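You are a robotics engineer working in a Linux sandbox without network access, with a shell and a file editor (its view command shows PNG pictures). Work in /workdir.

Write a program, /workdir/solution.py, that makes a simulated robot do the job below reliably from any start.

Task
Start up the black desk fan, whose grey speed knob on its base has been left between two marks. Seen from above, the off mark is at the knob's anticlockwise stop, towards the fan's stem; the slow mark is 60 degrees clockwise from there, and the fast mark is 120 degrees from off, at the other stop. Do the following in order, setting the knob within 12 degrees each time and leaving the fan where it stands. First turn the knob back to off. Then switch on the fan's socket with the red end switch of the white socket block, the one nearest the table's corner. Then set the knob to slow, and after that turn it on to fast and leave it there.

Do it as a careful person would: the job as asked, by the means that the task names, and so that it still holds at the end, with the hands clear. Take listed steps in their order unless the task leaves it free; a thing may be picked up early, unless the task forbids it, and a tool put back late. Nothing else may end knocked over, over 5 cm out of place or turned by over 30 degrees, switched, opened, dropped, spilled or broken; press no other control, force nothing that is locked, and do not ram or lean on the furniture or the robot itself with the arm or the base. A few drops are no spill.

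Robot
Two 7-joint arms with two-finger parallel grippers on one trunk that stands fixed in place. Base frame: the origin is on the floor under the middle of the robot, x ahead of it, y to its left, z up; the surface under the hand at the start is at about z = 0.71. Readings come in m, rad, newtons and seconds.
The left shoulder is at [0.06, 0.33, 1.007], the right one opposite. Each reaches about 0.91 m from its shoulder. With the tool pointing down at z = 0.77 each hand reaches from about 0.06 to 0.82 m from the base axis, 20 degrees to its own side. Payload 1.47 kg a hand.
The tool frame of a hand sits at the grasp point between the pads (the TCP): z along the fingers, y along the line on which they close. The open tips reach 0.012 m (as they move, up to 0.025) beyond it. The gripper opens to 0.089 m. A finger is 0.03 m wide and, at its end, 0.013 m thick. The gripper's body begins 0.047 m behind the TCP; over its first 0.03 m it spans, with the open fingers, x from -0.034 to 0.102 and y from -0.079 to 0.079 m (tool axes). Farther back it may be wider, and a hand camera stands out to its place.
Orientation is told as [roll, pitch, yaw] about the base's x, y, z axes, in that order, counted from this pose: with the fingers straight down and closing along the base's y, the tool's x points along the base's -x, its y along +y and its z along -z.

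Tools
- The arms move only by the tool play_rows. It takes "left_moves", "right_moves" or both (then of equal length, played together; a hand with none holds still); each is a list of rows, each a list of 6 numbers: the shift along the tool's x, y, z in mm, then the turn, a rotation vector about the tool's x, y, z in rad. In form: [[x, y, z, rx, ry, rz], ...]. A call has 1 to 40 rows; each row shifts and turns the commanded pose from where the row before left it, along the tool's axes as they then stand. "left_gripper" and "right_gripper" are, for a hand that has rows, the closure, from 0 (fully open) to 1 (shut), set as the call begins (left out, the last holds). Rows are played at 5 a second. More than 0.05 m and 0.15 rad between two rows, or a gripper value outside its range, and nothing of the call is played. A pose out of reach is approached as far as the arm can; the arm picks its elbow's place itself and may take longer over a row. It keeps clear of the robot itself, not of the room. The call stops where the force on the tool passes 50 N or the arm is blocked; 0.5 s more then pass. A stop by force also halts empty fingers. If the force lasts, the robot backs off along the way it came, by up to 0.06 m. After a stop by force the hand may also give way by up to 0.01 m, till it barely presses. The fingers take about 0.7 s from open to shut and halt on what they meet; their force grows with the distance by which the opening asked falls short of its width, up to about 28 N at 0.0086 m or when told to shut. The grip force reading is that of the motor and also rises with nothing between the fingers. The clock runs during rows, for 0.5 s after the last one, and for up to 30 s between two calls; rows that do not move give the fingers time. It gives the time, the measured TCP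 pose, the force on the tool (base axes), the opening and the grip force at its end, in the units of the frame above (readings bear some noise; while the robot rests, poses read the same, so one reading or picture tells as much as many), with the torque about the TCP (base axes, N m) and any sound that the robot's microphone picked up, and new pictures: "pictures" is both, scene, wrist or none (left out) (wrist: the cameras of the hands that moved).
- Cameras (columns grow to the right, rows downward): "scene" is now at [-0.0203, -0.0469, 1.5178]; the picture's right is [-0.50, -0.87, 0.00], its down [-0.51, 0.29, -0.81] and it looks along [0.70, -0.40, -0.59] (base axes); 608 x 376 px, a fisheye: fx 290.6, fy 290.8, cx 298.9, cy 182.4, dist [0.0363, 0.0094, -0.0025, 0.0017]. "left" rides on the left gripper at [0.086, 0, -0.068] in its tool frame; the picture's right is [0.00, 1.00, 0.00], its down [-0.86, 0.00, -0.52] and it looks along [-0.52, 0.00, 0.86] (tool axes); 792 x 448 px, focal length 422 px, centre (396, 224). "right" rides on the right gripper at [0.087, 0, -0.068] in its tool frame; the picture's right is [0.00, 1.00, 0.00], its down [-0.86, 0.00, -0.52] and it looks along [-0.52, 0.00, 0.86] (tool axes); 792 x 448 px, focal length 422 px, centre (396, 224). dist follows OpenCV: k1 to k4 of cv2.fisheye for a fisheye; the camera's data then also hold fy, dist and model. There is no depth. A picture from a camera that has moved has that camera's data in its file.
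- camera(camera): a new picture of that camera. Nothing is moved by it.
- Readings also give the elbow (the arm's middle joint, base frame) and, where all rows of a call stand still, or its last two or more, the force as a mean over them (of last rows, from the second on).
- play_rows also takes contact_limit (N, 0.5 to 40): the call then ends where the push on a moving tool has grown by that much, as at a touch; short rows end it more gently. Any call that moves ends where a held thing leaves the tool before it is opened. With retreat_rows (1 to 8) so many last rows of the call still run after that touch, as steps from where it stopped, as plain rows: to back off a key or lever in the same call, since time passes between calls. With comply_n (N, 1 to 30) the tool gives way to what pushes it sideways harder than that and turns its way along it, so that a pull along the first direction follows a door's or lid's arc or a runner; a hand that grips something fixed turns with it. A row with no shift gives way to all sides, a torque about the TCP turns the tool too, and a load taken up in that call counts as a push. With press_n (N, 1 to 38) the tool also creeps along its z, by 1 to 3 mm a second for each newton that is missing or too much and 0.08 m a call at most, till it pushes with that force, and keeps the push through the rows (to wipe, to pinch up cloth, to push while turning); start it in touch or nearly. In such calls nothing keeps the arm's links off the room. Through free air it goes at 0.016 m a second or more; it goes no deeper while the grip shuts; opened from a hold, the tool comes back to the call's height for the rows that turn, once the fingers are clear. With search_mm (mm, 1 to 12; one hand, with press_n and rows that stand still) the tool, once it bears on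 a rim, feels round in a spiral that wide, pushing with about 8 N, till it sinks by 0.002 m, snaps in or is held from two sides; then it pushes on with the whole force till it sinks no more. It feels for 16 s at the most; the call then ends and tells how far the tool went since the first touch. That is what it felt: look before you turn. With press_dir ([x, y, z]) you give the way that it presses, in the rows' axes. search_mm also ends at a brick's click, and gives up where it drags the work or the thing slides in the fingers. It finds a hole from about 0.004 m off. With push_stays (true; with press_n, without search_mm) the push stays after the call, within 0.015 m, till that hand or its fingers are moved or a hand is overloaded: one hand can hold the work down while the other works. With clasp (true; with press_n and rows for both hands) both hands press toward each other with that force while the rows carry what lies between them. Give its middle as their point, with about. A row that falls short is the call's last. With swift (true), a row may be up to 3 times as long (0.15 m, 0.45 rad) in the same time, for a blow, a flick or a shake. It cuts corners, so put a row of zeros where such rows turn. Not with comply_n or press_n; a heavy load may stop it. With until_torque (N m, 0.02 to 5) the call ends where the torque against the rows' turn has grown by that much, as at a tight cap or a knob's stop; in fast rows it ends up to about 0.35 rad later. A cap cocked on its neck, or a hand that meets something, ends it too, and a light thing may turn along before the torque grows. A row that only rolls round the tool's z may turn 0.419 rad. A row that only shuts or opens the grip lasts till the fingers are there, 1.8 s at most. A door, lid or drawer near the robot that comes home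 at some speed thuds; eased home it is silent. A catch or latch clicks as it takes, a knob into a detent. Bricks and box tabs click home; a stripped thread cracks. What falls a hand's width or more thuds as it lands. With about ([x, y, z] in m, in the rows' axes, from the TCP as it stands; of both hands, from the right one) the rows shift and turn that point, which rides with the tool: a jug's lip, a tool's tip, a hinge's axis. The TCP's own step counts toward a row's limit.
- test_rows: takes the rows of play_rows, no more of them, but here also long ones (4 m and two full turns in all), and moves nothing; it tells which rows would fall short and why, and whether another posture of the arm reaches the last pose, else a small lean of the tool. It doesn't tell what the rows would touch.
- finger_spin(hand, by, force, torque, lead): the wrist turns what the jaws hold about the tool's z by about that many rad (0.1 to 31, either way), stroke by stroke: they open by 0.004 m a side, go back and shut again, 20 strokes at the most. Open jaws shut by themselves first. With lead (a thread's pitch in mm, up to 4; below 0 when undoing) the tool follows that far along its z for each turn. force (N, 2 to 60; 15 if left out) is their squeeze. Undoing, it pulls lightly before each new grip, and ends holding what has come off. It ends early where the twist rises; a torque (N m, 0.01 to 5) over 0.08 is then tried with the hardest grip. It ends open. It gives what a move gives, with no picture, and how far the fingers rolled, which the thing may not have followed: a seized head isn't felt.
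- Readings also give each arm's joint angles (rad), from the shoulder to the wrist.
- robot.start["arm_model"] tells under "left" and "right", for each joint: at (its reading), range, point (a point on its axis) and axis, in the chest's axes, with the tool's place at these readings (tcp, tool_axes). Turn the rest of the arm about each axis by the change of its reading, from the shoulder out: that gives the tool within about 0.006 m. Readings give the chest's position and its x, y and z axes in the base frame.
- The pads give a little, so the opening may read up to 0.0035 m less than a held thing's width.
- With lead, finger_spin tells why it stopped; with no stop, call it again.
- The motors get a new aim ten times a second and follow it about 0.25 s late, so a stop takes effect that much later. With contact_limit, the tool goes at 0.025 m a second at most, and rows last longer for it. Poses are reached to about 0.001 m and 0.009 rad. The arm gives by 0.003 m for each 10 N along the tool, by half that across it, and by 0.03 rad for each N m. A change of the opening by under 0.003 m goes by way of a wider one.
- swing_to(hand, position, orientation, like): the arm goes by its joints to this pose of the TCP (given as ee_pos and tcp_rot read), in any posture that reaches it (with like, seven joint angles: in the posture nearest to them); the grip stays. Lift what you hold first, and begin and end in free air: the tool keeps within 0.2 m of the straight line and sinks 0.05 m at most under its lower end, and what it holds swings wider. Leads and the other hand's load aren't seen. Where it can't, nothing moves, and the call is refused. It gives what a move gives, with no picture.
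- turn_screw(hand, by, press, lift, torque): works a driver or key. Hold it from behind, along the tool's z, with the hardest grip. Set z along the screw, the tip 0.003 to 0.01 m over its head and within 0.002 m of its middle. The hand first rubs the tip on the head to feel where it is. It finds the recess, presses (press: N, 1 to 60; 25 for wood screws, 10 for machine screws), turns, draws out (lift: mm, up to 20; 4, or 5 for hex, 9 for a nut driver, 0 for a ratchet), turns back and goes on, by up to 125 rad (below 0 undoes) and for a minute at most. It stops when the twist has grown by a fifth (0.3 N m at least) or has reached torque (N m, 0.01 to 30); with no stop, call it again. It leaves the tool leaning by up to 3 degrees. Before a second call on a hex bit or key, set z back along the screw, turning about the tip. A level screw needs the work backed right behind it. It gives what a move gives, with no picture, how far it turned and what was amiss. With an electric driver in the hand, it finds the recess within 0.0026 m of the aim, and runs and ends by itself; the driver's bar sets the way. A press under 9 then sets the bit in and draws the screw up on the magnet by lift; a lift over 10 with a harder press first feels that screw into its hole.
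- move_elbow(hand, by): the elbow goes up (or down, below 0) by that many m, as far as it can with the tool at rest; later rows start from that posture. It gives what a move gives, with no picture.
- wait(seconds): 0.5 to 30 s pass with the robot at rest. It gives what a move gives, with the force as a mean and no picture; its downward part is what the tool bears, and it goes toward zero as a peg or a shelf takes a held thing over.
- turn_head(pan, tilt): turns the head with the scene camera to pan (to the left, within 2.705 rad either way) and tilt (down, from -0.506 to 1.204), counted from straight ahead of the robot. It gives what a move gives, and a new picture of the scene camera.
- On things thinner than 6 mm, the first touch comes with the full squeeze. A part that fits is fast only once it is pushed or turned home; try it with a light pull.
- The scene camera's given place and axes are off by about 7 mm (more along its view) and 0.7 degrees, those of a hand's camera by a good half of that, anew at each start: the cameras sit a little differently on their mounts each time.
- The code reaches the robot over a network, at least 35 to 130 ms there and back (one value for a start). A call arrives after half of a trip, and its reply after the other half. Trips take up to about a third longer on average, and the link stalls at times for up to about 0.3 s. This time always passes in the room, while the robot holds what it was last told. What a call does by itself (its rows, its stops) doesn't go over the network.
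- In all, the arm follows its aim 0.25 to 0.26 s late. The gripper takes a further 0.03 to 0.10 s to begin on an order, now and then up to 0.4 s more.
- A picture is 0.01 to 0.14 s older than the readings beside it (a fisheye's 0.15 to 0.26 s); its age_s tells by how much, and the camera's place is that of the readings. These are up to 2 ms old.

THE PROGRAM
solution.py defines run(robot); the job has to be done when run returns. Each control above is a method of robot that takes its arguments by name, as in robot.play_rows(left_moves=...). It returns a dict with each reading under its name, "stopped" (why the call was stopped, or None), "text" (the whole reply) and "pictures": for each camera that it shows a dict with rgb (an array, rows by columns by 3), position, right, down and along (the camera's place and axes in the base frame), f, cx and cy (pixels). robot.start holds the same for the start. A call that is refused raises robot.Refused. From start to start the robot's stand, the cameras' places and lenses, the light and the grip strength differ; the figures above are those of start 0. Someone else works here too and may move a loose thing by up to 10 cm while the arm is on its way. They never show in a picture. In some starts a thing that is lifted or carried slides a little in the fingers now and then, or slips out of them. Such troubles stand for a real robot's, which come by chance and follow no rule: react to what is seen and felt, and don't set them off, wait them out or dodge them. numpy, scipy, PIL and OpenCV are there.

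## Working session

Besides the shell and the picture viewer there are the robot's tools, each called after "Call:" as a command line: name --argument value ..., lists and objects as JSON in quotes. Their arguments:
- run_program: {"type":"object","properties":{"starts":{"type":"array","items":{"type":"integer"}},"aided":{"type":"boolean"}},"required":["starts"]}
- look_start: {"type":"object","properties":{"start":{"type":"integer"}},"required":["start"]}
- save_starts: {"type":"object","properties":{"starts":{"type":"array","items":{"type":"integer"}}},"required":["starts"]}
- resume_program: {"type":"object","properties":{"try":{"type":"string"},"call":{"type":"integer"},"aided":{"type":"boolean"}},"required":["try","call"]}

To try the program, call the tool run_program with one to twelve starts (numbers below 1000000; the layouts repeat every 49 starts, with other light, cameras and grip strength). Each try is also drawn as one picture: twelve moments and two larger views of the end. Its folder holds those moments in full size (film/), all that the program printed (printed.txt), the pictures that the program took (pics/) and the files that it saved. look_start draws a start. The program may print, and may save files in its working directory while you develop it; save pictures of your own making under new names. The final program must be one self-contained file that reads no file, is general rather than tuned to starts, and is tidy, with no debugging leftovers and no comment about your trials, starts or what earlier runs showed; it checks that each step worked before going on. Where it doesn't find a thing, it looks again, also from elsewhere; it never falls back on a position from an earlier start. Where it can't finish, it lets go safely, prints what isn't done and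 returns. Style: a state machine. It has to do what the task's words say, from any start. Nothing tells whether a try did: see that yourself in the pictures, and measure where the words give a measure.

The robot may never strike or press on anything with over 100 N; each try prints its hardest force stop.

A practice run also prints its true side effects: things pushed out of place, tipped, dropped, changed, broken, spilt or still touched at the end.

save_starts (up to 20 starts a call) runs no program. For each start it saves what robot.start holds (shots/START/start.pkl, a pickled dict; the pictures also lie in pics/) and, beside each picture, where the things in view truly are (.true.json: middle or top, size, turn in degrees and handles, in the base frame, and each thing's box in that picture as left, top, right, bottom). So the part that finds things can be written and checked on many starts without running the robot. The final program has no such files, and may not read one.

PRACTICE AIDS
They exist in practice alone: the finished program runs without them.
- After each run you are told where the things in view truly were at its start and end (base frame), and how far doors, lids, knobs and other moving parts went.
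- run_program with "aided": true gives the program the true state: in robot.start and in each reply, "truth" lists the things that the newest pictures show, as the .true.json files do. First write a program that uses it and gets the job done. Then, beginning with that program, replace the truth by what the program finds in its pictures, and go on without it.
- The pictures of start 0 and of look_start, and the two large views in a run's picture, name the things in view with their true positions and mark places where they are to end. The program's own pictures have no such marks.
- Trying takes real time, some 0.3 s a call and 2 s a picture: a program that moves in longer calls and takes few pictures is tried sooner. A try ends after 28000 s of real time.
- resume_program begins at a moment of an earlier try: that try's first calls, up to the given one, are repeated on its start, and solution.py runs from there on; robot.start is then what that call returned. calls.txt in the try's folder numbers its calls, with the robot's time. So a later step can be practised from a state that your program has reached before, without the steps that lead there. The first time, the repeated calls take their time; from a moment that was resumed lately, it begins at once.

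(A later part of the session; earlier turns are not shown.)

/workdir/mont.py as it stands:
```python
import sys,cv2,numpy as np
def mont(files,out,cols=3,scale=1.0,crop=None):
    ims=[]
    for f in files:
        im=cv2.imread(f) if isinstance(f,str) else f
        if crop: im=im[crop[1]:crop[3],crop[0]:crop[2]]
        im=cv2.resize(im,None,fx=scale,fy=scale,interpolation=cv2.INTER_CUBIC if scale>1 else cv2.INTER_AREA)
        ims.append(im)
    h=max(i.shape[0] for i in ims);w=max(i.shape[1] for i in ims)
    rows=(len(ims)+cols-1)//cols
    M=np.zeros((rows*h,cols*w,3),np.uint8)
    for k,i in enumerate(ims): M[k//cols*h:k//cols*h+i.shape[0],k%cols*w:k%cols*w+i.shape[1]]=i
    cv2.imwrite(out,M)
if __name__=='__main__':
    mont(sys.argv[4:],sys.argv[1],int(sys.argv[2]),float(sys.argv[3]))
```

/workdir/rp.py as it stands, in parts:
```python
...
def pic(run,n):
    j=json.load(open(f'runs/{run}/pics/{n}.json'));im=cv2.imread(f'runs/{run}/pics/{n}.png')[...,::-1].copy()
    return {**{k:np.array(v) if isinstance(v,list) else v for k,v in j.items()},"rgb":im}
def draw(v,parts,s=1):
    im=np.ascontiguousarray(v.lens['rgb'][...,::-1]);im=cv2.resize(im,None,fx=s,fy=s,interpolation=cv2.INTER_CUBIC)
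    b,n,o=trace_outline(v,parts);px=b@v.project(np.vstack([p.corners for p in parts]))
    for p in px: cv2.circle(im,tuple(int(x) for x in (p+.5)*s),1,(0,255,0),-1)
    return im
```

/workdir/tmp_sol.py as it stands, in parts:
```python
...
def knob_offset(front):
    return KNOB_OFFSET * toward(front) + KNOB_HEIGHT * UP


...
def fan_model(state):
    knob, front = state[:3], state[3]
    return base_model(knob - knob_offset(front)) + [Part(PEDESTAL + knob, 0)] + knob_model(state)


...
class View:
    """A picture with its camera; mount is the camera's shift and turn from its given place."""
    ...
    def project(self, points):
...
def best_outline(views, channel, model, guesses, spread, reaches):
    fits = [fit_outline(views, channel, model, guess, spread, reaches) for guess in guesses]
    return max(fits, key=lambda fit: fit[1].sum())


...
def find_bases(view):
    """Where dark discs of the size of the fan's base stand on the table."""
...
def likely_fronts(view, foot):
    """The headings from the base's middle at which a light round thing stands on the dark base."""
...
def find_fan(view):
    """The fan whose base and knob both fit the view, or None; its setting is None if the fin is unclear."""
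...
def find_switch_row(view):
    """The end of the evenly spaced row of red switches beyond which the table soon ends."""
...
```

```bash
cd /workdir && wc -l solution.py && sed -n 1,420p solution.py
```

```text
737 solution.py
"""Start up the desk fan: knob to off, socket switched on, knob to slow, knob to fast.

The head camera finds the fan and the row of switches. The hand cameras then fit outline
models of the fan and of the end switch, both to aim the fingers and to check every step.
The left hand turns the knob in short strokes from under the fan's cage; the right hand
presses the switch. Lengths are in metres, angles in degrees unless a name says otherwise.
"""

from collections import Counter, namedtuple
from enum import Enum, auto
from itertools import permutations

import cv2
import numpy as np
from scipy.ndimage import maximum_filter
from scipy.spatial.transform import Rotation

Pose = namedtuple("Pose", "position axes")
Part = namedtuple("Part", "corners contrast")
Fan = namedtuple("Fan", "knob front setting")
SwitchRow = namedtuple("SwitchRow", "end outward")
Switch = namedtuple("Switch", "pivot heading lean")
Step = namedtuple("Step", "name setting")

STEPS = (Step("turn the knob to off", 0), Step("switch on the fan's socket", None),
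         Step("set the knob to slow", 60), Step("turn the knob on to fast", 120))
KNOB_TOLERANCE = 6

UP = np.array([0.0, 0.0, 1.0])
TABLE_Z = 0.71

# The fan's knob stands on a round pedestal on the base, in front of the stem.
BASE_RADIUS = 0.1034
KNOB_OFFSET = 0.0645
KNOB_HEIGHT = 0.036

# A rocker switch: the height of its pivot over the table, and how far it leans either way.
ROCKER_HEIGHT = 0.037
ROCKER_LEAN = 10

# The robot.
TOOL_DOWN = np.diag([-1.0, 1.0, -1.0])
FINGER_HALF_WIDTH, FINGER_TIP = 0.015, 0.024
OPEN_GAP, LOOSE_GAP, PINCH_GAP = 0.089, 0.048, 0.028
TOUCH, GIVE = 4.0, 1.5  # N, both less than it takes to slide the fan
WRIST_RESERVE = 1.2  # rad by which the last joint winds back as the hand leans in
STILL = [0, 0, 0, 0, 0, 0]
HEAD_POSES = ((0, 0.8), (-0.35, 0.8), (0.35, 0.8), (0, 0.55), (0, 1.05))  # pan and tilt in rad

# The way to the knob; bearings count anticlockwise from the fan's front.
VIEW_BEARINGS = (45, 30, 55)
GRIP_BEARINGS = (18, 28, 35)
GRIP_TILT = 52
LONGEST_STROKE = 21
CLEAR_OF_CAGE = 0.14


# ---------------------------------------------------------------- geometry

def heading_of(vector):
    return np.degrees(np.arctan2(vector[1], vector[0]))


def toward(heading):
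    return np.array([np.cos(np.radians(heading)), np.sin(np.radians(heading)), 0.0])


def wrap(angle):
    return (angle + 180) % 360 - 180


def rotation(axis, angle):
    return Rotation.from_euler(axis, angle, degrees=True).as_matrix()


def ring(radius, height, count=48):
    angle = np.linspace(0, 2 * np.pi, count, endpoint=False)
    return np.c_[radius * np.cos(angle), radius * np.sin(angle), np.full(count, height)]


def box(xs, ys, zs):
    return np.array([[x, y, z] for x in xs for y in ys for z in zs])


# ---------------------------------------------------------------- outline models
# A model is a list of convex parts. A part's contrast is +1 where it is lighter than what
# lies round it, -1 where it is darker and 0 where it only hides the parts listed before it.

FINGER_SLABS = [box((-0.0147, 0.0147), (0.0, 0.004), (-0.045, 0.0122)),
                box((-0.0159, 0.0159), (0.003, 0.0069), (-0.045, 0.0108)),
                box((-0.0082, 0.0082), (0.003, 0.0136), (-0.045, 0.0012))]
FAN_BASE = np.vstack([ring(BASE_RADIUS, 0, 96), ring(BASE_RADIUS, 0.0124, 96), ring(0.03, 0.034)])
FAN_STEM = np.vstack([ring(0.022, 0.03, 16), ring(0.022, 0.2, 16)])
PEDESTAL = np.vstack([ring(0.034, -0.02, 24), ring(0.034, 0, 24)])
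KNOB_BODY = np.vstack([ring(0.0162, 0.0005), ring(0.0149, 0.0143)])
KNOB_FIN = np.vstack([box((-0.0148, 0.0148), (-0.0037, 0.0037), (0.015, 0.0251)),
                      box((-0.013, 0.013), (-0.003, 0.003), (0.0261,))])
ROCKER = box((-0.0175, 0.0175), (-0.0107, 0.0107), (-0.0012, 0.0058))


def knob_offset(front):
    return KNOB_OFFSET * toward(front) + KNOB_HEIGHT * UP


def base_model(foot):
    return [Part(FAN_BASE + foot, -1), Part(FAN_STEM + foot, 0)]


def knob_model(state):
    knob, front, setting = state[:3], state[3], state[4]
    return [Part(KNOB_BODY + knob, 1), Part(KNOB_FIN @ rotation("z", front - setting).T + knob, 1)]


def fan_model(state):
    knob, front = state[:3], state[3]
    return base_model(knob - knob_offset(front)) + [Part(PEDESTAL + knob, 0)] + knob_model(state)


def rocker_axes(heading, lean):
    return rotation("z", heading) @ rotation("y", lean)


def rocker_model(state):
    pivot, heading, lean = state[:3], state[3], state[4]
    return [Part(ROCKER @ rocker_axes(heading, lean).T + pivot, 1)]


# ---------------------------------------------------------------- pictures

class View:
    """A picture with its camera; mount is the camera's shift and turn from its given place."""

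    def __init__(self, picture, mount=(0, 0, 0, 0, 0, 0)):
        self.lens = picture
        axes = np.c_[picture["right"], picture["down"], picture["along"]]
        self.axes = axes @ Rotation.from_rotvec(mount[3:]).as_matrix()
        self.position = picture["position"] + axes @ mount[:3]
        self.rgb = cv2.GaussianBlur(picture["rgb"].astype(np.float32), (0, 0), 0.6)
        self.rgb *= 1 / max(float(np.percentile(self.rgb, 90)), 1.0)
        self.light = self.rgb.mean(axis=2)
        self.red = (self.rgb[..., 0] - self.rgb[..., 1:].max(axis=2)) / (self.rgb[..., 0] + 0.15)

    def project(self, points):
        lens = self.lens
        local = (np.asarray(points) - self.position) @ self.axes
        side, depth = local[..., :2], local[..., 2:]
        if lens.get("model") == "fisheye":
            radius = np.linalg.norm(side, axis=-1, keepdims=True) + 1e-9
            angle = np.arctan2(radius, depth)
            flat = side / radius * angle * np.polyval([*lens["dist"][::-1], 1], angle ** 2)
        else:
            flat = side / np.maximum(depth, 1e-3)
        return flat * [lens["f"], lens.get("fy", lens["f"])] + [lens["cx"], lens["cy"]]

    def pixels_across(self, length, point):
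        return length * self.lens["f"] / np.linalg.norm(point - self.position)

    def sample(self, image, points):
        """The image at a 2D array of points of the room; NaN where they are out of the picture."""
        return read_pixels(image, self.project(points))


def read_pixels(image, pixels):
    return cv2.remap(image, pixels.astype(np.float32), None, cv2.INTER_LINEAR, borderValue=(np.nan,) * 3)


def level_grid(xs, ys, height):
    return np.stack(np.meshgrid(xs, ys, [height], indexing="ij"), axis=-1)[:, :, 0]


def trace_outline(view, parts, count=150):
    """Points on the model's visible outline, as blends of its corners, with the direction
    in which the picture should get lighter there and the part that each belongs to."""
    corners = view.project(np.vstack([part.corners for part in parts])).astype(np.float32)
    ends = np.cumsum([0] + [len(part.corners) for part in parts])
    hulls = [a + cv2.convexHull(corners[a:b], returnPoints=False).ravel() for a, b in zip(ends, ends[1:])]
    blends, normals, owners = [], [], []
    for index, (part, hull) in enumerate(zip(parts, hulls)):
        if not part.contrast:
            continue
        following = np.roll(hull, -1)
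        sides = corners[following] - corners[hull]
        lengths = np.linalg.norm(sides, axis=1) + 1e-6
        run = np.r_[0, np.cumsum(lengths)]
        spots = (np.arange(count) + 0.5) / count * run[-1]
        side = np.searchsorted(run, spots) - 1
        share = (spots - run[side]) / lengths[side]
        blend = np.zeros((count, len(corners)))
        blend[np.arange(count), hull[side]] = 1 - share
        blend[np.arange(count), following[side]] = share
        pixels = blend @ corners
        seen = np.all((pixels > 3) & (pixels < np.array(view.light.shape[::-1]) - 4), axis=1)
        for other, cover in enumerate(hulls):
            if other > index or (other < index and parts[other].contrast == part.contrast):
                seen &= [cv2.pointPolygonTest(corners[cover], tuple(p), True) < -1 for p in pixels]
        inward = sides[side][:, ::-1] * [-1, 1] / lengths[side, None]
        blends.append(blend[seen])
        normals.append(part.contrast * inward[seen])
        owners.append(np.full(seen.sum(), index))
    return np.vstack(blends), np.vstack(normals), np.concatenate(owners)


def find_edges(image, pixels, normals, reach):
    """How far along each normal the image rises most clearly, and a trust of 0 to 1 in that edge."""
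    steps = np.arange(-reach - 1, reach + 1.1, 0.5)
    profile = read_pixels(image, pixels[:, None] + steps[:, None] * normals[:, None])
    slope = np.nan_to_num(profile[:, 2:] - profile[:, :-2])
    peaks = (slope[:, 1:-1] >= slope[:, 2:]) & (slope[:, 1:-1] >= slope[:, :-2])
    clarity = slope[:, 1:-1] / (np.nan_to_num(np.abs(profile[:, 2:-2])) + 0.1)
    best = np.argmax(peaks * clarity * (1 - 0.5 * (steps[2:-2] / reach) ** 2), axis=1)
    each = np.arange(len(best))
    before, top, after = (slope[each, best + k] for k in range(3))
    nudge = np.clip(0.5 * (before - after) / np.minimum(before - 2 * top + after, -1e-6), -1, 1)
    return steps[best + 2] + 0.5 * nudge, peaks[each, best] * np.clip(top / 0.02 - 1, 0, 1)


def fit_outline(views, channel, model, guess, spread, reaches):
    """Move the model from the guess until its outline lies on the edges in the views.

    spread is the guess's uncertainty, reaches the search distance in pixels for each round.
    Returns the state and, for each part, the share of its outline that met an edge.
    """
    state, spread = np.array(guess, float), np.array(spread, float)
    for reach in reaches:
        parts = model(state)
        corners = np.vstack([part.corners for part in parts])
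        nudged = [np.vstack([part.corners for part in model(state + 0.01 * d)]) for d in np.diag(spread)]
        found = []
        for view in views:
            blend, normals, owner = trace_outline(view, parts)
            if not len(blend):
                return state, np.zeros(len(parts))
            pixels = blend @ view.project(corners)
            rates = np.array([np.sum((blend @ view.project(c) - pixels) * normals, axis=1) for c in nudged])
            found.append((rates.T / 0.01, owner, *find_edges(getattr(view, channel), pixels, normals, reach)))
        rates, owner, miss, trust = (np.concatenate(column) for column in zip(*found))
        step = np.zeros(len(state))
        for width in np.geomspace(reach, max(0.7, reach / 6), 8):
            weight = trust / (1 + ((miss - rates @ step) / width) ** 2) ** 2 / reach
            step = np.linalg.solve(rates.T @ (rates * weight[:, None]) + np.eye(len(state)),
                                   rates.T @ (weight * miss) - (state - guess) / spread)
        state = state + step * spread
    met = trust * (np.abs(miss - rates @ step) < 1.2)
    return state, np.array([met[owner == k].sum() / max(10, np.sum(owner == k)) for k in range(len(parts))])


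def best_outline(views, channel, model, guesses, spread, reaches):
    fits = [fit_outline(views, channel, model, guess, spread, reaches) for guess in guesses]
    return max(fits, key=lambda fit: fit[1].sum())


def find_mount(picture, pose, gap):
    """How a hand's camera truly sits, from where its open fingers show, and how well they matched."""
    view = View(picture)
    fingers = [((slab + [0, gap / 2, 0]) * [1, side, 1]) @ pose[1].T + pose[0]
               for side in (1, -1) for slab in FINGER_SLABS]

    def model(mount):
        axes = view.axes @ Rotation.from_rotvec(mount[3:]).as_matrix()
        place = view.position + view.axes @ mount[:3]
        return [Part((corners - place) @ axes @ view.axes.T + view.position, -1) for corners in fingers]

    spread = [0.003, 0.003, 0.005, 0.004, 0.004, 0.01]
    guesses = [[*shift, 0, 0, 0] for shift in box((-0.003, 0.003), (-0.003, 0.003), (-0.009, 0, 0.009))]
    rough, _ = best_outline([view], "light", model, guesses, spread, (20, 10, 4))
    mount, met = fit_outline([view], "light", model, [*rough[:3], 0, 0, 0], spread, (6, 3, 2))
    return mount, met.mean()


# ---------------------------------------------------------------- finding the fan

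def find_bases(view):
    """Where dark discs of the size of the fan's base stand on the table, as far out as the arms reach."""
    cell = 0.005
    grid = level_grid(np.arange(0.1, 1.1, cell), np.arange(-0.9, 0.9, cell), TABLE_Z + 0.008)
    dark = np.nan_to_num(np.clip((0.42 - view.sample(view.rgb.max(axis=2), grid)) / 0.1, -1, 1))
    radius = np.hypot(*np.mgrid[-27:28, -27:28]) * cell
    inside, outside = radius < BASE_RADIUS - 0.005, np.abs(radius - BASE_RADIUS - 0.017) < 0.012
    score = cv2.filter2D(dark, -1, inside / inside.sum() - outside / outside.sum())
    peaks = np.argwhere((score == maximum_filter(score, 21)) & (score > 0.5))
    for row, column in sorted(peaks, key=lambda peak: -score[tuple(peak)])[:5]:
        guess = [*grid[row, column, :2], TABLE_Z]
        reach = max(4, view.pixels_across(0.02, guess))
        foot, met = fit_outline([view], "light", base_model, guess, [0.01, 0.01, 0.004], (reach, reach / 2, 2, 2))
        if met[0] > 0.45:
            yield foot


def likely_fronts(view, foot):
    """The headings from the base's middle at which a light round thing stands on the dark base."""
    fronts = np.arange(0, 360, 2.0)
    knobs = np.array([foot + knob_offset(front) for front in fronts])
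    spokes = np.array([toward(heading_of(view.position - foot) + turn) for turn in range(-110, 111, 10)])
    on_knob = view.sample(view.light, knobs[:, None] + 0.011 * spokes + 0.005 * UP)
    beside_knob = view.sample(view.light, knobs[:, None] + 0.021 * spokes)
    score = np.nan_to_num(np.percentile(on_knob - beside_knob, 20, axis=1), nan=-1)
    return fronts[(score == maximum_filter(score, 11, mode="wrap")) & (score > max(0.05, score.max() / 2))]


def find_fan(view):
    """The fan whose base and knob both fit the view, or None; its setting is None if the fin is unclear."""
    fits = []
    for foot in find_bases(view):
        for front in likely_fronts(view, foot):
            guesses = [[*(foot + knob_offset(front)), front, setting] for setting in range(0, 180, 30)]
            state, (base, _, _, body, fin) = best_outline([view], "light", fan_model, guesses,
                                                          [0.003, 0.003, 0.003, 8, 30], (5, 3, 2, 2))
            if base > 0.55 and body > 0.65:
                reading = (state[4] + 30) % 180 - 30 if fin > 0.75 else None
                fits.append((base + body, Fan(state[:3], state[3], reading)))
    return max(fits, key=lambda fit: fit[0])[1] if fits else None


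def refind_knob(view, fan):
    """The fan with its knob placed anew from close by; None if the knob isn't where it was."""
    state, met = fit_outline([view], "light", knob_model, [*fan.knob, fan.front, fan.setting],
                             [0.001, 0.001, 0.001, 0.5, 3], (12, 6, 3, 2))
    return fan._replace(knob=state[:3]) if met.mean() > 0.5 else None


# ---------------------------------------------------------------- finding the switch

def red_spots(view, cell):
    """The middles of the red patches of a rocker's size that lie on something white."""
    xs, ys = np.arange(0.1, 1.0, cell), np.arange(-0.7, 0.7, cell)
    grid = level_grid(xs, ys, TABLE_Z + ROCKER_HEIGHT + 0.004)
    red = (np.nan_to_num(view.sample(view.red, grid)) > 0.2).astype(np.uint8)
    red = cv2.morphologyEx(red, cv2.MORPH_CLOSE, np.ones((2 * round(0.004 / cell) + 1,) * 2))
    _, _, stats, middles = cv2.connectedComponentsWithStats(red)
    spots = []
    for area, (column, row) in zip(stats[1:, cv2.CC_STAT_AREA] * cell ** 2, middles[1:]):
        spot = grid[0, 0] + [row * cell, column * cell, 0]
        around = np.nan_to_num(view.sample(view.rgb, [spot + ring(0.03, 0)])[0])
        if 3e-4 < area < 1.8e-3 and np.median(around.min(axis=1)) > 0.4:
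            spots.append(spot)
    return spots


def floor_beyond(view, spot, outward):
    """The share of the strip beyond a switch that has not the table's colour; None if it isn't in view."""
    strip = box(np.arange(0.1, 0.4, 0.01), np.arange(-0.05, 0.051, 0.01), (TABLE_Z - spot[2],))
    colours = view.sample(view.rgb, [strip @ rotation("z", heading_of(outward)).T + spot])[0]
    white = np.nanmedian(view.sample(view.rgb, [spot + ring(0.03, 0)])[0], axis=0)
    colours = colours[np.isfinite(colours).all(axis=1)] / white
    if len(colours) < len(strip) / 2:
        return None
    return np.mean(np.ptp(colours, axis=1) > 0.15 * colours.max(axis=1))


def find_switch_row(view):
    """The end of the evenly spaced row of red switches beyond which the table soon ends."""
    spots, row = red_spots(view, 0.002), []
    for first, second in permutations(spots, 2):
        pitch, chain = second - first, [first, second]
        while 0.05 < np.linalg.norm(pitch) < 0.13:
            onward = [s for s in spots if np.linalg.norm(s - chain[-1] - pitch) < 0.012]
            if not onward:
                break
            chain.append(onward[0])
        row = max(row, chain, key=len)
    if len(row) < 3:
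        return None
    along = toward(heading_of(row[-1] - row[0]))
    ends = [SwitchRow(row[-1], along), SwitchRow(row[0], -along)]
    floors = [floor_beyond(view, *end) for end in ends]
    if None in floors or abs(floors[0] - floors[1]) < 0.3:
        return None
    return ends[int(np.argmax(floors))]


def find_end_switch(view, row):
    """The last switch of the row in a hand camera's view from above, or None."""
    spots = [s for s in red_spots(view, 0.001) if np.linalg.norm(np.cross(s - row.end, row.outward)) < 0.05]
    if len(spots) < 2:
        return None
    spots.sort(key=lambda spot: spot @ row.outward)
    return SwitchRow(spots[-1], toward(heading_of(spots[-1] - spots[0])))


def mark_width(view, switch):
    """How wide the white mark is on the half of the rocker that its heading points to."""
    cell = 0.0005
    half = level_grid(np.arange(0.004, 0.0155, cell), np.arange(-0.008, 0.008, cell), ROCKER[:, 2].max())
    light = view.sample(view.light, half @ rocker_axes(switch.heading, switch.lean).T + switch.pivot)
    light -= np.percentile(light, 20, axis=1, keepdims=True)
    white = light > 0.4 * np.percentile(light, 95)
    return cell * np.sum(white.mean(axis=0) > 0.15)


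def read_rocker(views, row):
    """The end switch from two views: its heading points to its I mark, and it leans above 0 when on."""
    guesses = [[*(row.end - 0.004 * UP), heading_of(row.outward) + 90, lean] for lean in (-ROCKER_LEAN, ROCKER_LEAN)]
    state, met = best_outline(views, "red", rocker_model, guesses, [0.005, 0.005, 0.005, 3, 10], (20, 10, 5, 3, 2, 2))
    pivot, heading, lean = state[:3], state[3], state[4]
    if met[0] < 0.6 or abs(lean) < ROCKER_LEAN / 3:
        return None
    either_way = Switch(pivot, heading, lean), Switch(pivot, heading + 180, -lean)
    for switch, reversed_switch in permutations(either_way):
        if all(mark_width(view, switch) + 0.003 < mark_width(view, reversed_switch) for view in views):
            return switch
    return None


# ---------------------------------------------------------------- the hands

def pointing(heading, tilt):
    """Tool axes with the wrist leaning from upright toward the heading, the camera on its lower side."""
    return rotation("z", heading) @ rotation("y", tilt) @ np.diag([1.0, -1.0, -1.0])


def viewing_pose(fan, bearing, back=0.0):
    """The camera looks down on the knob past the cage; bearing counts from the fan's front."""
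    heading = fan.front + bearing
    return Pose(fan.knob + (0.153 + back) * toward(heading) + (0.146 + back / 3) * UP, pointing(heading, 15))


def gripping_pose(fan, bearing, back=0.0):
    """The hand slants in under the cage, the lowest corners of its pads just over the pedestal."""
    axes = pointing(fan.front + bearing, GRIP_TILT)
    return Pose(fan.knob + 0.004 * UP - axes @ [FINGER_HALF_WIDTH, 0, FINGER_TIP + back], axes)
```

```bash
cd /workdir && sed -n 420,740p solution.py
```

```text
    return Pose(fan.knob + 0.004 * UP - axes @ [FINGER_HALF_WIDTH, 0, FINGER_TIP + back], axes)


def rows_through(pose, goals, step):
    rows = []
    for goal in goals:
        shift = goal.position - pose.position
        turn = Rotation.from_matrix(pose.axes.T @ goal.axes).as_rotvec()
        count = int(np.ceil(max(np.linalg.norm(shift) / step, np.linalg.norm(turn) / 0.12, 1)))
        for done in np.arange(count) / count:
            axes = pose.axes @ Rotation.from_rotvec(turn * done).as_matrix()
            rows.append((np.r_[1000 * axes.T @ shift, turn] / count).tolist())
        pose = goal
    return rows


class Hand:
    def __init__(self, robot, side):
        self.robot, self.side, self.reply = robot, side, robot.start
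        self.mount, self.mount_match = np.zeros(6), 0.5

    def reading(self, name):
        return self.reply[f"{self.side}_{name}"]

    @property
    def pose(self):
        turn = Rotation.from_euler("xyz", self.reading("tcp_rot")).as_matrix()
        return Pose(np.array(self.reading("ee_pos")), turn @ TOOL_DOWN)

    @property
    def heading(self):
        return heading_of(self.pose.axes[:, 0])

    def play(self, rows, gap=None, **options):
        """Play the rows; False if they were stopped."""
        if gap is not None:
            options[f"{self.side}_gripper"] = 1 - gap / OPEN_GAP
        for first in range(0, len(rows), 40):
            self.reply = self.robot.play_rows(**{f"{self.side}_moves": rows[first:first + 40]}, **options)
            if self.reply["stopped"]:
                return False
        return True

    def move(self, *goals, step=0.03, **options):
        """Go through the poses in straight lines; False if the tool didn't arrive."""
        played = self.play(rows_through(self.pose, goals, step), **options)
        return played and np.linalg.norm(self.pose.position - goals[-1].position) < 0.008

    def ease(self, *goals, **options):
        """As move, but slowly, and ending at the lightest touch."""
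        return self.move(*goals, contact_limit=TOUCH, **options)

    def can_reach(self, *goals):
        rows = rows_through(self.pose, goals, 0.03)
        return "fall short" not in self.robot.test_rows(**{f"{self.side}_moves": rows})["text"]

    def roll_to(self, heading):
        """Roll the upright tool to the heading, the way round that leaves the wrist room to lean in."""
        short_way = np.radians(wrap(self.heading - heading))
        wrist = self.reading("joint angles")[6]
        roll = min(short_way + 2 * np.pi * np.array([-1, 0, 1]), key=lambda r: abs(wrist - r - WRIST_RESERVE))
        count = int(abs(roll) / 0.4) + 1
        return self.play([[0, 0, 0, 0, 0, float(roll / count)]] * count)

    def turn_about(self, point, angle):
        """Swing the tool anticlockwise round the upright line through the point, giving way to what it holds."""
        position, axes = self.pose
        count = int(abs(angle) / 2.5) + 1
        row = [0, 0, 0, *(axes.T @ UP * np.radians(angle) / count).tolist()]
        return self.play([row] * count, about=(axes.T @ (point - position)).tolist(), comply_n=GIVE)

    def look(self):
        """Settle and take a picture; open fingers in it also tell how the camera sits."""
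        self.play([STILL], pictures="wrist")
        picture, gap = self.reply["pictures"][self.side], self.reading("finger_gap")
        if self.mount_match < 0.8 and gap > OPEN_GAP - 0.002:
            mount, match = find_mount(picture, self.pose, gap)
            if match > self.mount_match:
                self.mount, self.mount_match = mount, match
        return View(picture, self.mount)


# ---------------------------------------------------------------- the state machine

class State(Enum):
    NEXT_STEP = auto()
    SURVEY = auto()
    SEEK_FAN = auto()
    READ_KNOB = auto()
    REACH_KNOB = auto()
    STROKE = auto()
    LEAVE_KNOB = auto()
    READ_SWITCH = auto()
    PRESS_SWITCH = auto()
    CLEAR = auto()
    END = auto()


# How often a state may be entered within one step of the job, and what it means if that isn't enough.
PATIENCE = {
    State.SURVEY: (3, "the fan or its switch can't be made out"),
    State.SEEK_FAN: (8, "the hand's camera doesn't find the fan"),
    State.READ_KNOB: (12, "the knob can't be read"),
    State.REACH_KNOB: (5, "the knob doesn't come to its mark"),
    State.READ_SWITCH: (8, "the switch can't be read"),
    State.PRESS_SWITCH: (3, "the switch doesn't go on"),
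}


class CannotFinish(Exception):
    pass


class FanJob:
    """Each state is the method of the same name; it returns the state that follows."""

    def __init__(self, robot):
        self.robot = robot
        self.left, self.right = Hand(robot, "left"), Hand(robot, "right")
        self.steps = list(STEPS)
        self.visits = Counter()
        self.fan = self.row = self.switch = None
        self.strokes, self.bearing, self.at_knob = [], 0.0, False

    def run(self):
        state = State.NEXT_STEP
        while state is not State.END:
            try:
                self.count_visit(state)
                state = getattr(self, state.name.lower())()
            except (CannotFinish, self.robot.Refused) as trouble:
                print(f"Stopping: {trouble}")
                state = State.END if state is State.CLEAR else State.CLEAR
        for step in self.steps:
            print(f"Not done: {step.name}")

    def count_visit(self, state):
        self.visits[state] += 1
        if state in PATIENCE and self.visits[state] > PATIENCE[state][0]:
            raise CannotFinish(PATIENCE[state][1])

    def afresh(self, viewpoints, search):
        """The viewpoints, beginning with another one each time that the search is repeated."""
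        first = max(self.visits[search] - 1, 0) % len(viewpoints)
        return viewpoints[first:] + viewpoints[:first]

    def step_done(self, evidence):
        print(f"Done: {self.steps.pop(0).name} ({evidence})")
        self.visits.clear()
        return State.NEXT_STEP

    def next_step(self):
        if not self.steps:
            return State.CLEAR
        if self.steps[0].setting is None:
            return State.READ_SWITCH if self.row else State.SURVEY
        if not self.fan:
            return State.SURVEY
        close_by = np.linalg.norm(self.left.pose.position - self.fan.knob) < 0.25
        return State.READ_KNOB if close_by else State.SEEK_FAN

    # -- finding things from afar

    def park(self, hand, wider=0.0):
        side = 1 if hand is self.left else -1
        place = np.array([0.39, side * (0.35 + wider), TABLE_Z + 0.34])
        if not hand.move(Pose(place, pointing(hand.heading, 0)), gap=OPEN_GAP) and hand.reply["stopped"]:
            raise CannotFinish(f"the {hand.side} hand's way is blocked")

    def overviews(self):
        for pan, tilt in self.afresh(HEAD_POSES, State.SURVEY):
            yield View(self.robot.turn_head(pan=pan, tilt=tilt)["pictures"]["scene"])
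        yield self.left.look()
        yield self.right.look()

    def survey(self):
        for hand in (self.left, self.right):
            self.park(hand, wider=0.07 * (self.visits[State.SURVEY] - 1))
        self.fan = self.row = None
        for view in self.overviews():
            self.fan = self.fan or find_fan(view)
            self.row = self.row or find_switch_row(view)
            if self.fan and self.row:
                break
        return State.NEXT_STEP

    # -- the knob

    def seek_fan(self):
        """Look from far enough off that it is safe even if the fan has been moved."""
        bearing = self.afresh(VIEW_BEARINGS, State.SEEK_FAN)[0]
        if self.left.pose.axes[2, 2] < -0.99 and not self.left.roll_to(self.fan.front + bearing):
            return State.SURVEY
        if not self.left.ease(viewing_pose(self.fan, bearing, back=0.14), gap=OPEN_GAP):
            return State.SURVEY
        fan = find_fan(self.left.look())
        if not fan:
            return State.SURVEY
        self.fan = fan
        return State.READ_KNOB

    def read_knob(self):
        expected = self.fan
        for bearing in self.afresh(VIEW_BEARINGS, State.SEEK_FAN):
            if not self.left.ease(viewing_pose(expected, bearing), gap=OPEN_GAP):
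                return State.SEEK_FAN
            fan = find_fan(self.left.look())
            if not fan:
                return State.SEEK_FAN
            self.fan = fan
            if np.linalg.norm(fan.knob - expected.knob) > 0.02:
                return State.SEEK_FAN
            if fan.setting is not None:
                if abs(fan.setting - self.steps[0].setting) < KNOB_TOLERANCE:
                    return self.step_done(f"it reads {round(fan.setting)} degrees")
                return State.REACH_KNOB
        return State.SEEK_FAN

    def lowest_bearing(self):
        """The bearing nearest the fan's front, where the cage leaves most room, that is well within reach."""
        farther = self.fan._replace(knob=self.fan.knob + 0.006 * toward(heading_of(self.fan.knob)))
        for low in GRIP_BEARINGS:
            arc = [gripping_pose(farther, bearing) for bearing in np.linspace(low, low + LONGEST_STROKE, 4)]
            if self.left.can_reach(gripping_pose(farther, low, back=CLEAR_OF_CAGE), *arc):
                return low
        raise CannotFinish("the knob is out of reach")

    def reach_knob(self):
        anticlockwise = self.fan.setting - self.steps[0].setting
        count = int(abs(anticlockwise) / LONGEST_STROKE) + 1
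        self.strokes = [anticlockwise / count] * count
        self.bearing = self.lowest_bearing() + max(0, -self.strokes[0])
        if not self.left.ease(gripping_pose(self.fan, self.bearing, back=CLEAR_OF_CAGE), gap=LOOSE_GAP):
            return State.SEEK_FAN
        self.at_knob = True
        if not self.left.ease(gripping_pose(self.fan, self.bearing, back=0.05)):
            return State.LEAVE_KNOB
        fan = refind_knob(self.left.look(), self.fan)
        if not fan:
            return State.LEAVE_KNOB
        self.fan = fan
        return State.STROKE

    def stroke(self):
        """Bring the loose fingers round the knob, pinch it lightly, turn it and let go."""
        angle = self.strokes.pop()
        now = wrap(self.left.heading - self.fan.front)
        way = np.linspace(now, self.bearing, int(abs(now - self.bearing) / 3) + 2)[1:]
        if not self.left.ease(*(gripping_pose(self.fan, bearing) for bearing in way)):
            return State.LEAVE_KNOB
        pinched = self.left.play([STILL] * 5, gap=PINCH_GAP, comply_n=GIVE)
        held = pinched and PINCH_GAP + 0.001 < self.left.reading("finger_gap") < PINCH_GAP + 0.008
        turned = held and self.left.turn_about(self.fan.knob, angle)
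        self.left.play([STILL], gap=LOOSE_GAP)
        return State.STROKE if turned and self.strokes else State.LEAVE_KNOB

    def leave_knob(self):
        """Back straight out from under the cage; where the hand catches, give way and go on."""
        for _ in range(4):
            position, axes = self.left.pose
            way_left = CLEAR_OF_CAGE + FINGER_TIP - (self.fan.knob - position) @ axes[:, 2]
            if self.left.ease(Pose(position - way_left * axes[:, 2], axes)):
                self.at_knob = False
                return State.READ_KNOB
            self.left.play([STILL] * 5, comply_n=GIVE)
        raise CannotFinish("the left hand's way back from the knob is blocked")

    # -- the switch

    def over_switch(self, place, out, height):
        """The hand upright over a place, its x along the rocker and toward the robot, moved out that way."""
        heading = heading_of(self.row.outward) + 90
        if toward(heading) @ place > 0:
            heading += 180
        return Pose(place + out * toward(heading) + height * UP, pointing(heading, 0))

    def read_switch(self):
        for higher in (0.0, 0.04):
            if not self.right.move(self.over_switch(self.row.end, -0.02, 0.155 + higher), gap=OPEN_GAP):
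                break
            above = self.right.look()
            row = find_end_switch(above, self.row)
            if not row:
                continue
            self.row = row
            if not self.right.move(self.over_switch(row.end, 0.06, 0.085 + higher)):
                break
            self.switch = read_rocker([above, self.right.look()], row)
            if self.switch and self.switch.lean > 0:
                self.park(self.right)
                return self.step_done("its I end is down")
            if self.switch:
                return State.PRESS_SWITCH
        return State.SURVEY

    def press_switch(self):
        """Push the I end down with the edge of the shut fingers, a little harder at each attempt."""
        spot = self.switch.pivot + (0.009 + FINGER_HALF_WIDTH) * toward(self.switch.heading) + FINGER_TIP * UP
        if self.right.move(self.over_switch(spot, 0, 0.026), gap=0):
            push = TOUCH * self.visits[State.PRESS_SWITCH]
            self.right.move(self.over_switch(spot, 0, -0.001), step=0.001, contact_limit=push)
        position, axes = self.right.pose
        self.right.move(Pose(position + 0.06 * UP, axes))
        return State.READ_SWITCH

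    # -- the end

    def clear(self):
        if self.at_knob:
            self.left.play([STILL], gap=LOOSE_GAP)
            self.leave_knob()
        self.park(self.left)
        self.park(self.right)
        return State.END


def run(robot):
    FanJob(robot).run()
```

View /workdir/runs/022_start650022/film.png

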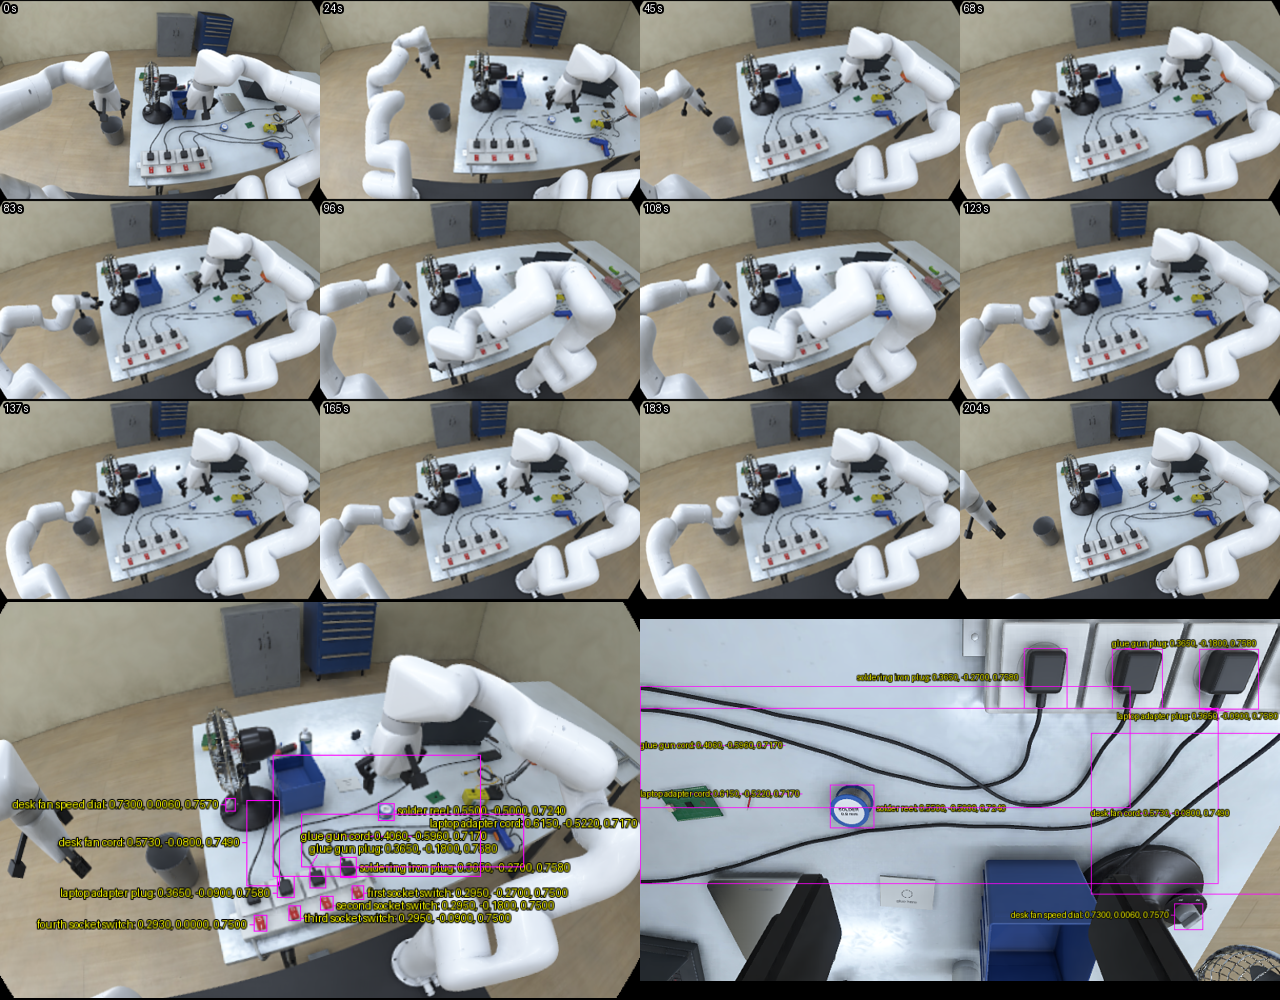

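```bash
cd /workdir && cat rp.py; ls runs/022_start650019/pics | grep png; cat runs/022_start650022/pics/003_scene.json
```

```text
import json,cv2,numpy as np,sys
from solution import *
from joint import tool
from mont import mont
np.set_printoptions(precision=4,suppress=True,linewidth=200)
def pic(run,n):
    j=json.load(open(f'runs/{run}/pics/{n}.json'));im=cv2.imread(f'runs/{run}/pics/{n}.png')[...,::-1].copy()
    return {**{k:np.array(v) if isinstance(v,list) else v for k,v in j.items()},"rgb":im}
def draw(v,parts,s=1):
    im=np.ascontiguousarray(v.lens['rgb'][...,::-1]);im=cv2.resize(im,None,fx=s,fy=s,interpolation=cv2.INTER_CUBIC)
    b,n,o=trace_outline(v,parts);px=b@v.project(np.vstack([p.corners for p in parts]))
    for p in px: cv2.circle(im,tuple(int(x) for x in (p+.5)*s),1,(0,255,0),-1)
    return im
000_left.png
000_right.png
000_scene.png
003_scene.png
007_left.png
010_left.png
015_left.png
029_left.png
032_right.png
034_right.png
041_right.png
043_right.png
047_left.png
053_left.png
072_left.png
074_left.png
079_left.png
098_left.png
{"position": [-0.0156, -0.0001, 1.5021], "right": [-0.0018, -1.0, 0.0], "down": [-0.7167, 0.0013, -0.6974], "along": [0.6974, -0.0012, -0.7167], "f": 290.6, "cx": 298.9, "cy": 182.4, "fy": 290.8, "dist": [0.0363, 0.0094, -0.0025, 0.0017], "model": "fisheye", "age_s": 0.184}
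```

```bash
cd /workdir && cat > u1.py <<'E'
from rp import *
run='022_start650022'
ims=[]
for n in ['003_scene','009_scene']:
    v=View(pic(run,n))
    print(n,[b for b in find_bases(v)])
    for foot in find_bases(v):
        print(' fronts',likely_fronts(v,foot))
        for front in likely_fronts(v,foot):
            guesses = [[*(foot + knob_offset(front)), front, setting] for setting in range(0, 180, 30)]
            state, met = best_outline([v], "light", fan_model, guesses,[0.003, 0.003, 0.003, 8, 30], (5, 3, 2, 2))
            print('   ',state,met)
    f=find_fan(v);print(' fan',f, find_switch_row(v))
    if f:
        im=draw(v,fan_model(np.r_[f.knob,f.front,f.setting or 0]),4)
        c=(v.project(f.knob)*4).astype(int)
        ims.append(im[max(c[1]-300,0):max(c[1]-300,0)+500,max(c[0]-300,0):max(c[0]-300,0)+600])
cv2.imwrite('u1.png',np.hstack(ims))
E
python3 u1.py
```

```text
003_scene [array([ 0.7139, -0.0583,  0.708 ]), array([ 1.061, -0.156,  0.71 ])]
 fronts [26. 84.]
    [  0.7732  -0.0318   0.7444  24.0805 152.1687] [0.9839 0.     0.     0.6711 0.6691]
    [ 0.7194  0.0066  0.7414 87.0422 14.0759] [0.9731 0.     0.     0.6579 0.8235]
 fronts []
 fan Fan(knob=array([ 0.7732, -0.0318,  0.7444]), front=np.float64(24.080475373188154), setting=None) SwitchRow(end=array([0.2819, 0.0041, 0.751 ]), outward=array([0.0095, 1.    , 0.    ]))
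009_scene [array([ 0.7195, -0.0558,  0.7085]), array([ 1.0733, -0.1673,  0.7094])]
 fronts [86.]
    [ 0.724   0.0089  0.7434 86.7444 33.7864] [0.9426 0.     0.     0.9405 0.4716]
 fronts [ 60. 318. 340.]
    [ 1.1065 -0.1145  0.7469 55.1824  0.    ] [0.529  0.     0.     0.8423 0.    ]
    [  1.1222  -0.2117   0.7475 317.9971  60.    ] [0.4036 0.     0.     0.7831 0.    ]
    [  1.1346  -0.1934   0.7477 337.4399 120.    ] [0.4279 0.     0.     0.8531 0.    ]
 fan Fan(knob=array([0.724 , 0.0089, 0.7434]), front=np.float64(86.74437341124094), setting=None) SwitchRow(end=array([0.286 , 0.0061, 0.751 ]), outward=array([0.0165, 0.9999, 0.    ]))
```

View /workdir/u1.png

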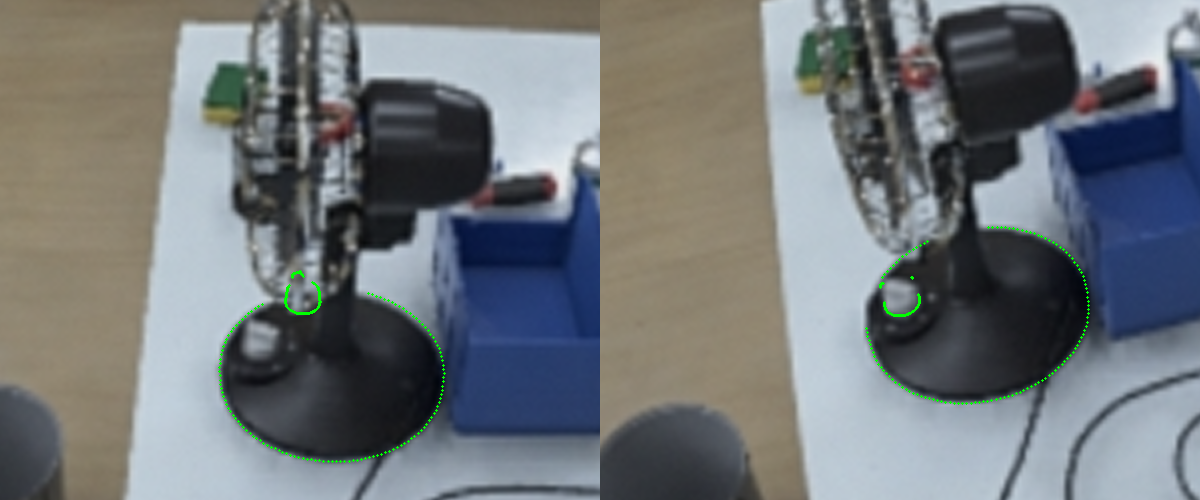

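```bash
cd /workdir && ls; ls shots | head -80 | tr '\n' ' '; ls runs | wc -l; ls runs/*/pics/*_scene.png | wc -l; nproc; ls shots/0 shots/0/pics; cat shots/0/pics/000_scene.true.json | head -c 1500
```

```text
c2.py
c3.py
cam.py
chk.py
clear.py
close.pkl
devlib.py
ex1.py
ex2.py
ex3.py
ex4.py
ex5.py
ex6.py
fing.py
fits.pkl
geo.pkl
geo0.00001.pkl
geo0.01.pkl
inject.py
inject2.py
inject3.py
inject4.py
inject5.py
j1.txt
j2.txt
joint.py
kin.py
m0.pkl
mont.py
o.txt
o_close.png
o_end.png
o_low.png
o_sw.png
ov.py
part1.py
part2.py
pics
reach.py
reach2.py
rp.py
runs
shots
showp.py
sol_v2.py
sol_v3.py
sol_v4.py
sol_v5.py
sol_v6.py
solution.py
start0
sw.pkl
t1.py
t10.py
t11.py
t12.py
t13.py
t14.py
t15.py
t16.py
t17.py
t18.py
t19.py
t2.py
t20.py
t21.py
t22.py
t23.py
t3.py
t4.py
t5.py
t6.py
t7.py
t8.py
t9.py
tab.py
tmp_sol.py
u1.png
u1.py
v
vis.py
z1.py
z2.py
z3.py
z4.py
0 1 10 11 12 13 14 15 16 17 18 19 2 20 21 22 23 24 25 26 27 28 29 3 30 31 32 33 34 35 36 37 38 39 4 40 41 42 43 44 45 46 47 48 5 6 7 8 9 78
162
2
shots/0:
pics
start.pkl

shots/0/pics:
000_left.json
000_left.png
000_left.true.json
000_right.json
000_right.png
000_right.true.json
000_scene.json
000_scene.png
000_scene.true.json
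{"time_s": 0.0, "things": [{"name": "desk fan speed dial", "centre": [0.78, 0.055, 0.757], "handles": [[0.78, 0.055, 0.756]], "moves": "turns", "axis": [0.0, 0.0, -1.0], "pivot": [0.78, 0.055, 0.746], "now": 30.0, "shut_open": [0.0, 120.0], "box": [162, 245, 173, 255]}, {"name": "fourth socket switch", "centre": [0.345, 0.05, 0.75], "handles": [[0.335, 0.05, 0.757]], "moves": "turns", "axis": [0.0, -1.0, 0.0], "pivot": [0.344, 0.05, 0.747], "now": -10.0, "shut_open": [-10.0, 10.0], "box": [197, 349, 209, 364]}, {"name": "glue gun plug", "centre": [0.415, -0.13, 0.758], "size": [0.036, 0.04, 0.043], "yaw": 90.0, "tilt": 0, "foot_top_z": [0.736, 0.779], "box": [244, 299, 260, 318]}, {"name": "laptop adapter plug", "centre": [0.415, -0.04, 0.758], "size": [0.036, 0.04, 0.043], "yaw": 90.0, "tilt": 0, "foot_top_z": [0.736, 0.779], "box": [214, 310, 232, 330]}, {"name": "soldering iron plug", "centre": [0.415, -0.22, 0.758], "size": [0.036, 0.04, 0.043], "yaw": 90.0, "tilt": 0, "foot_top_z": [0.736, 0.779], "box": [272, 287, 288, 304]}, {"name": "desk fan plug", "centre": [0.415, 0.05, 0.758], "size": [0.036, 0.04, 0.043], "yaw": 90.0, "tilt": 0, "foot_top_z": [0.736, 0.779], "box": [185, 321, 202, 342]}, {"name": "second socket switch", "centre": [0.345, -0.13, 0.75], "handles": [[0.335, -0.13, 0.757]], "moves": "turns", "axis": [0.0, -1.0, 0.0], "pivot": [0.344, -0.13, 0.747], "now": -10.0, "shut_open": [-10.0, 10.0], "box": [257, 324, 269, 337]}, {"name": "third socket switch",
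```

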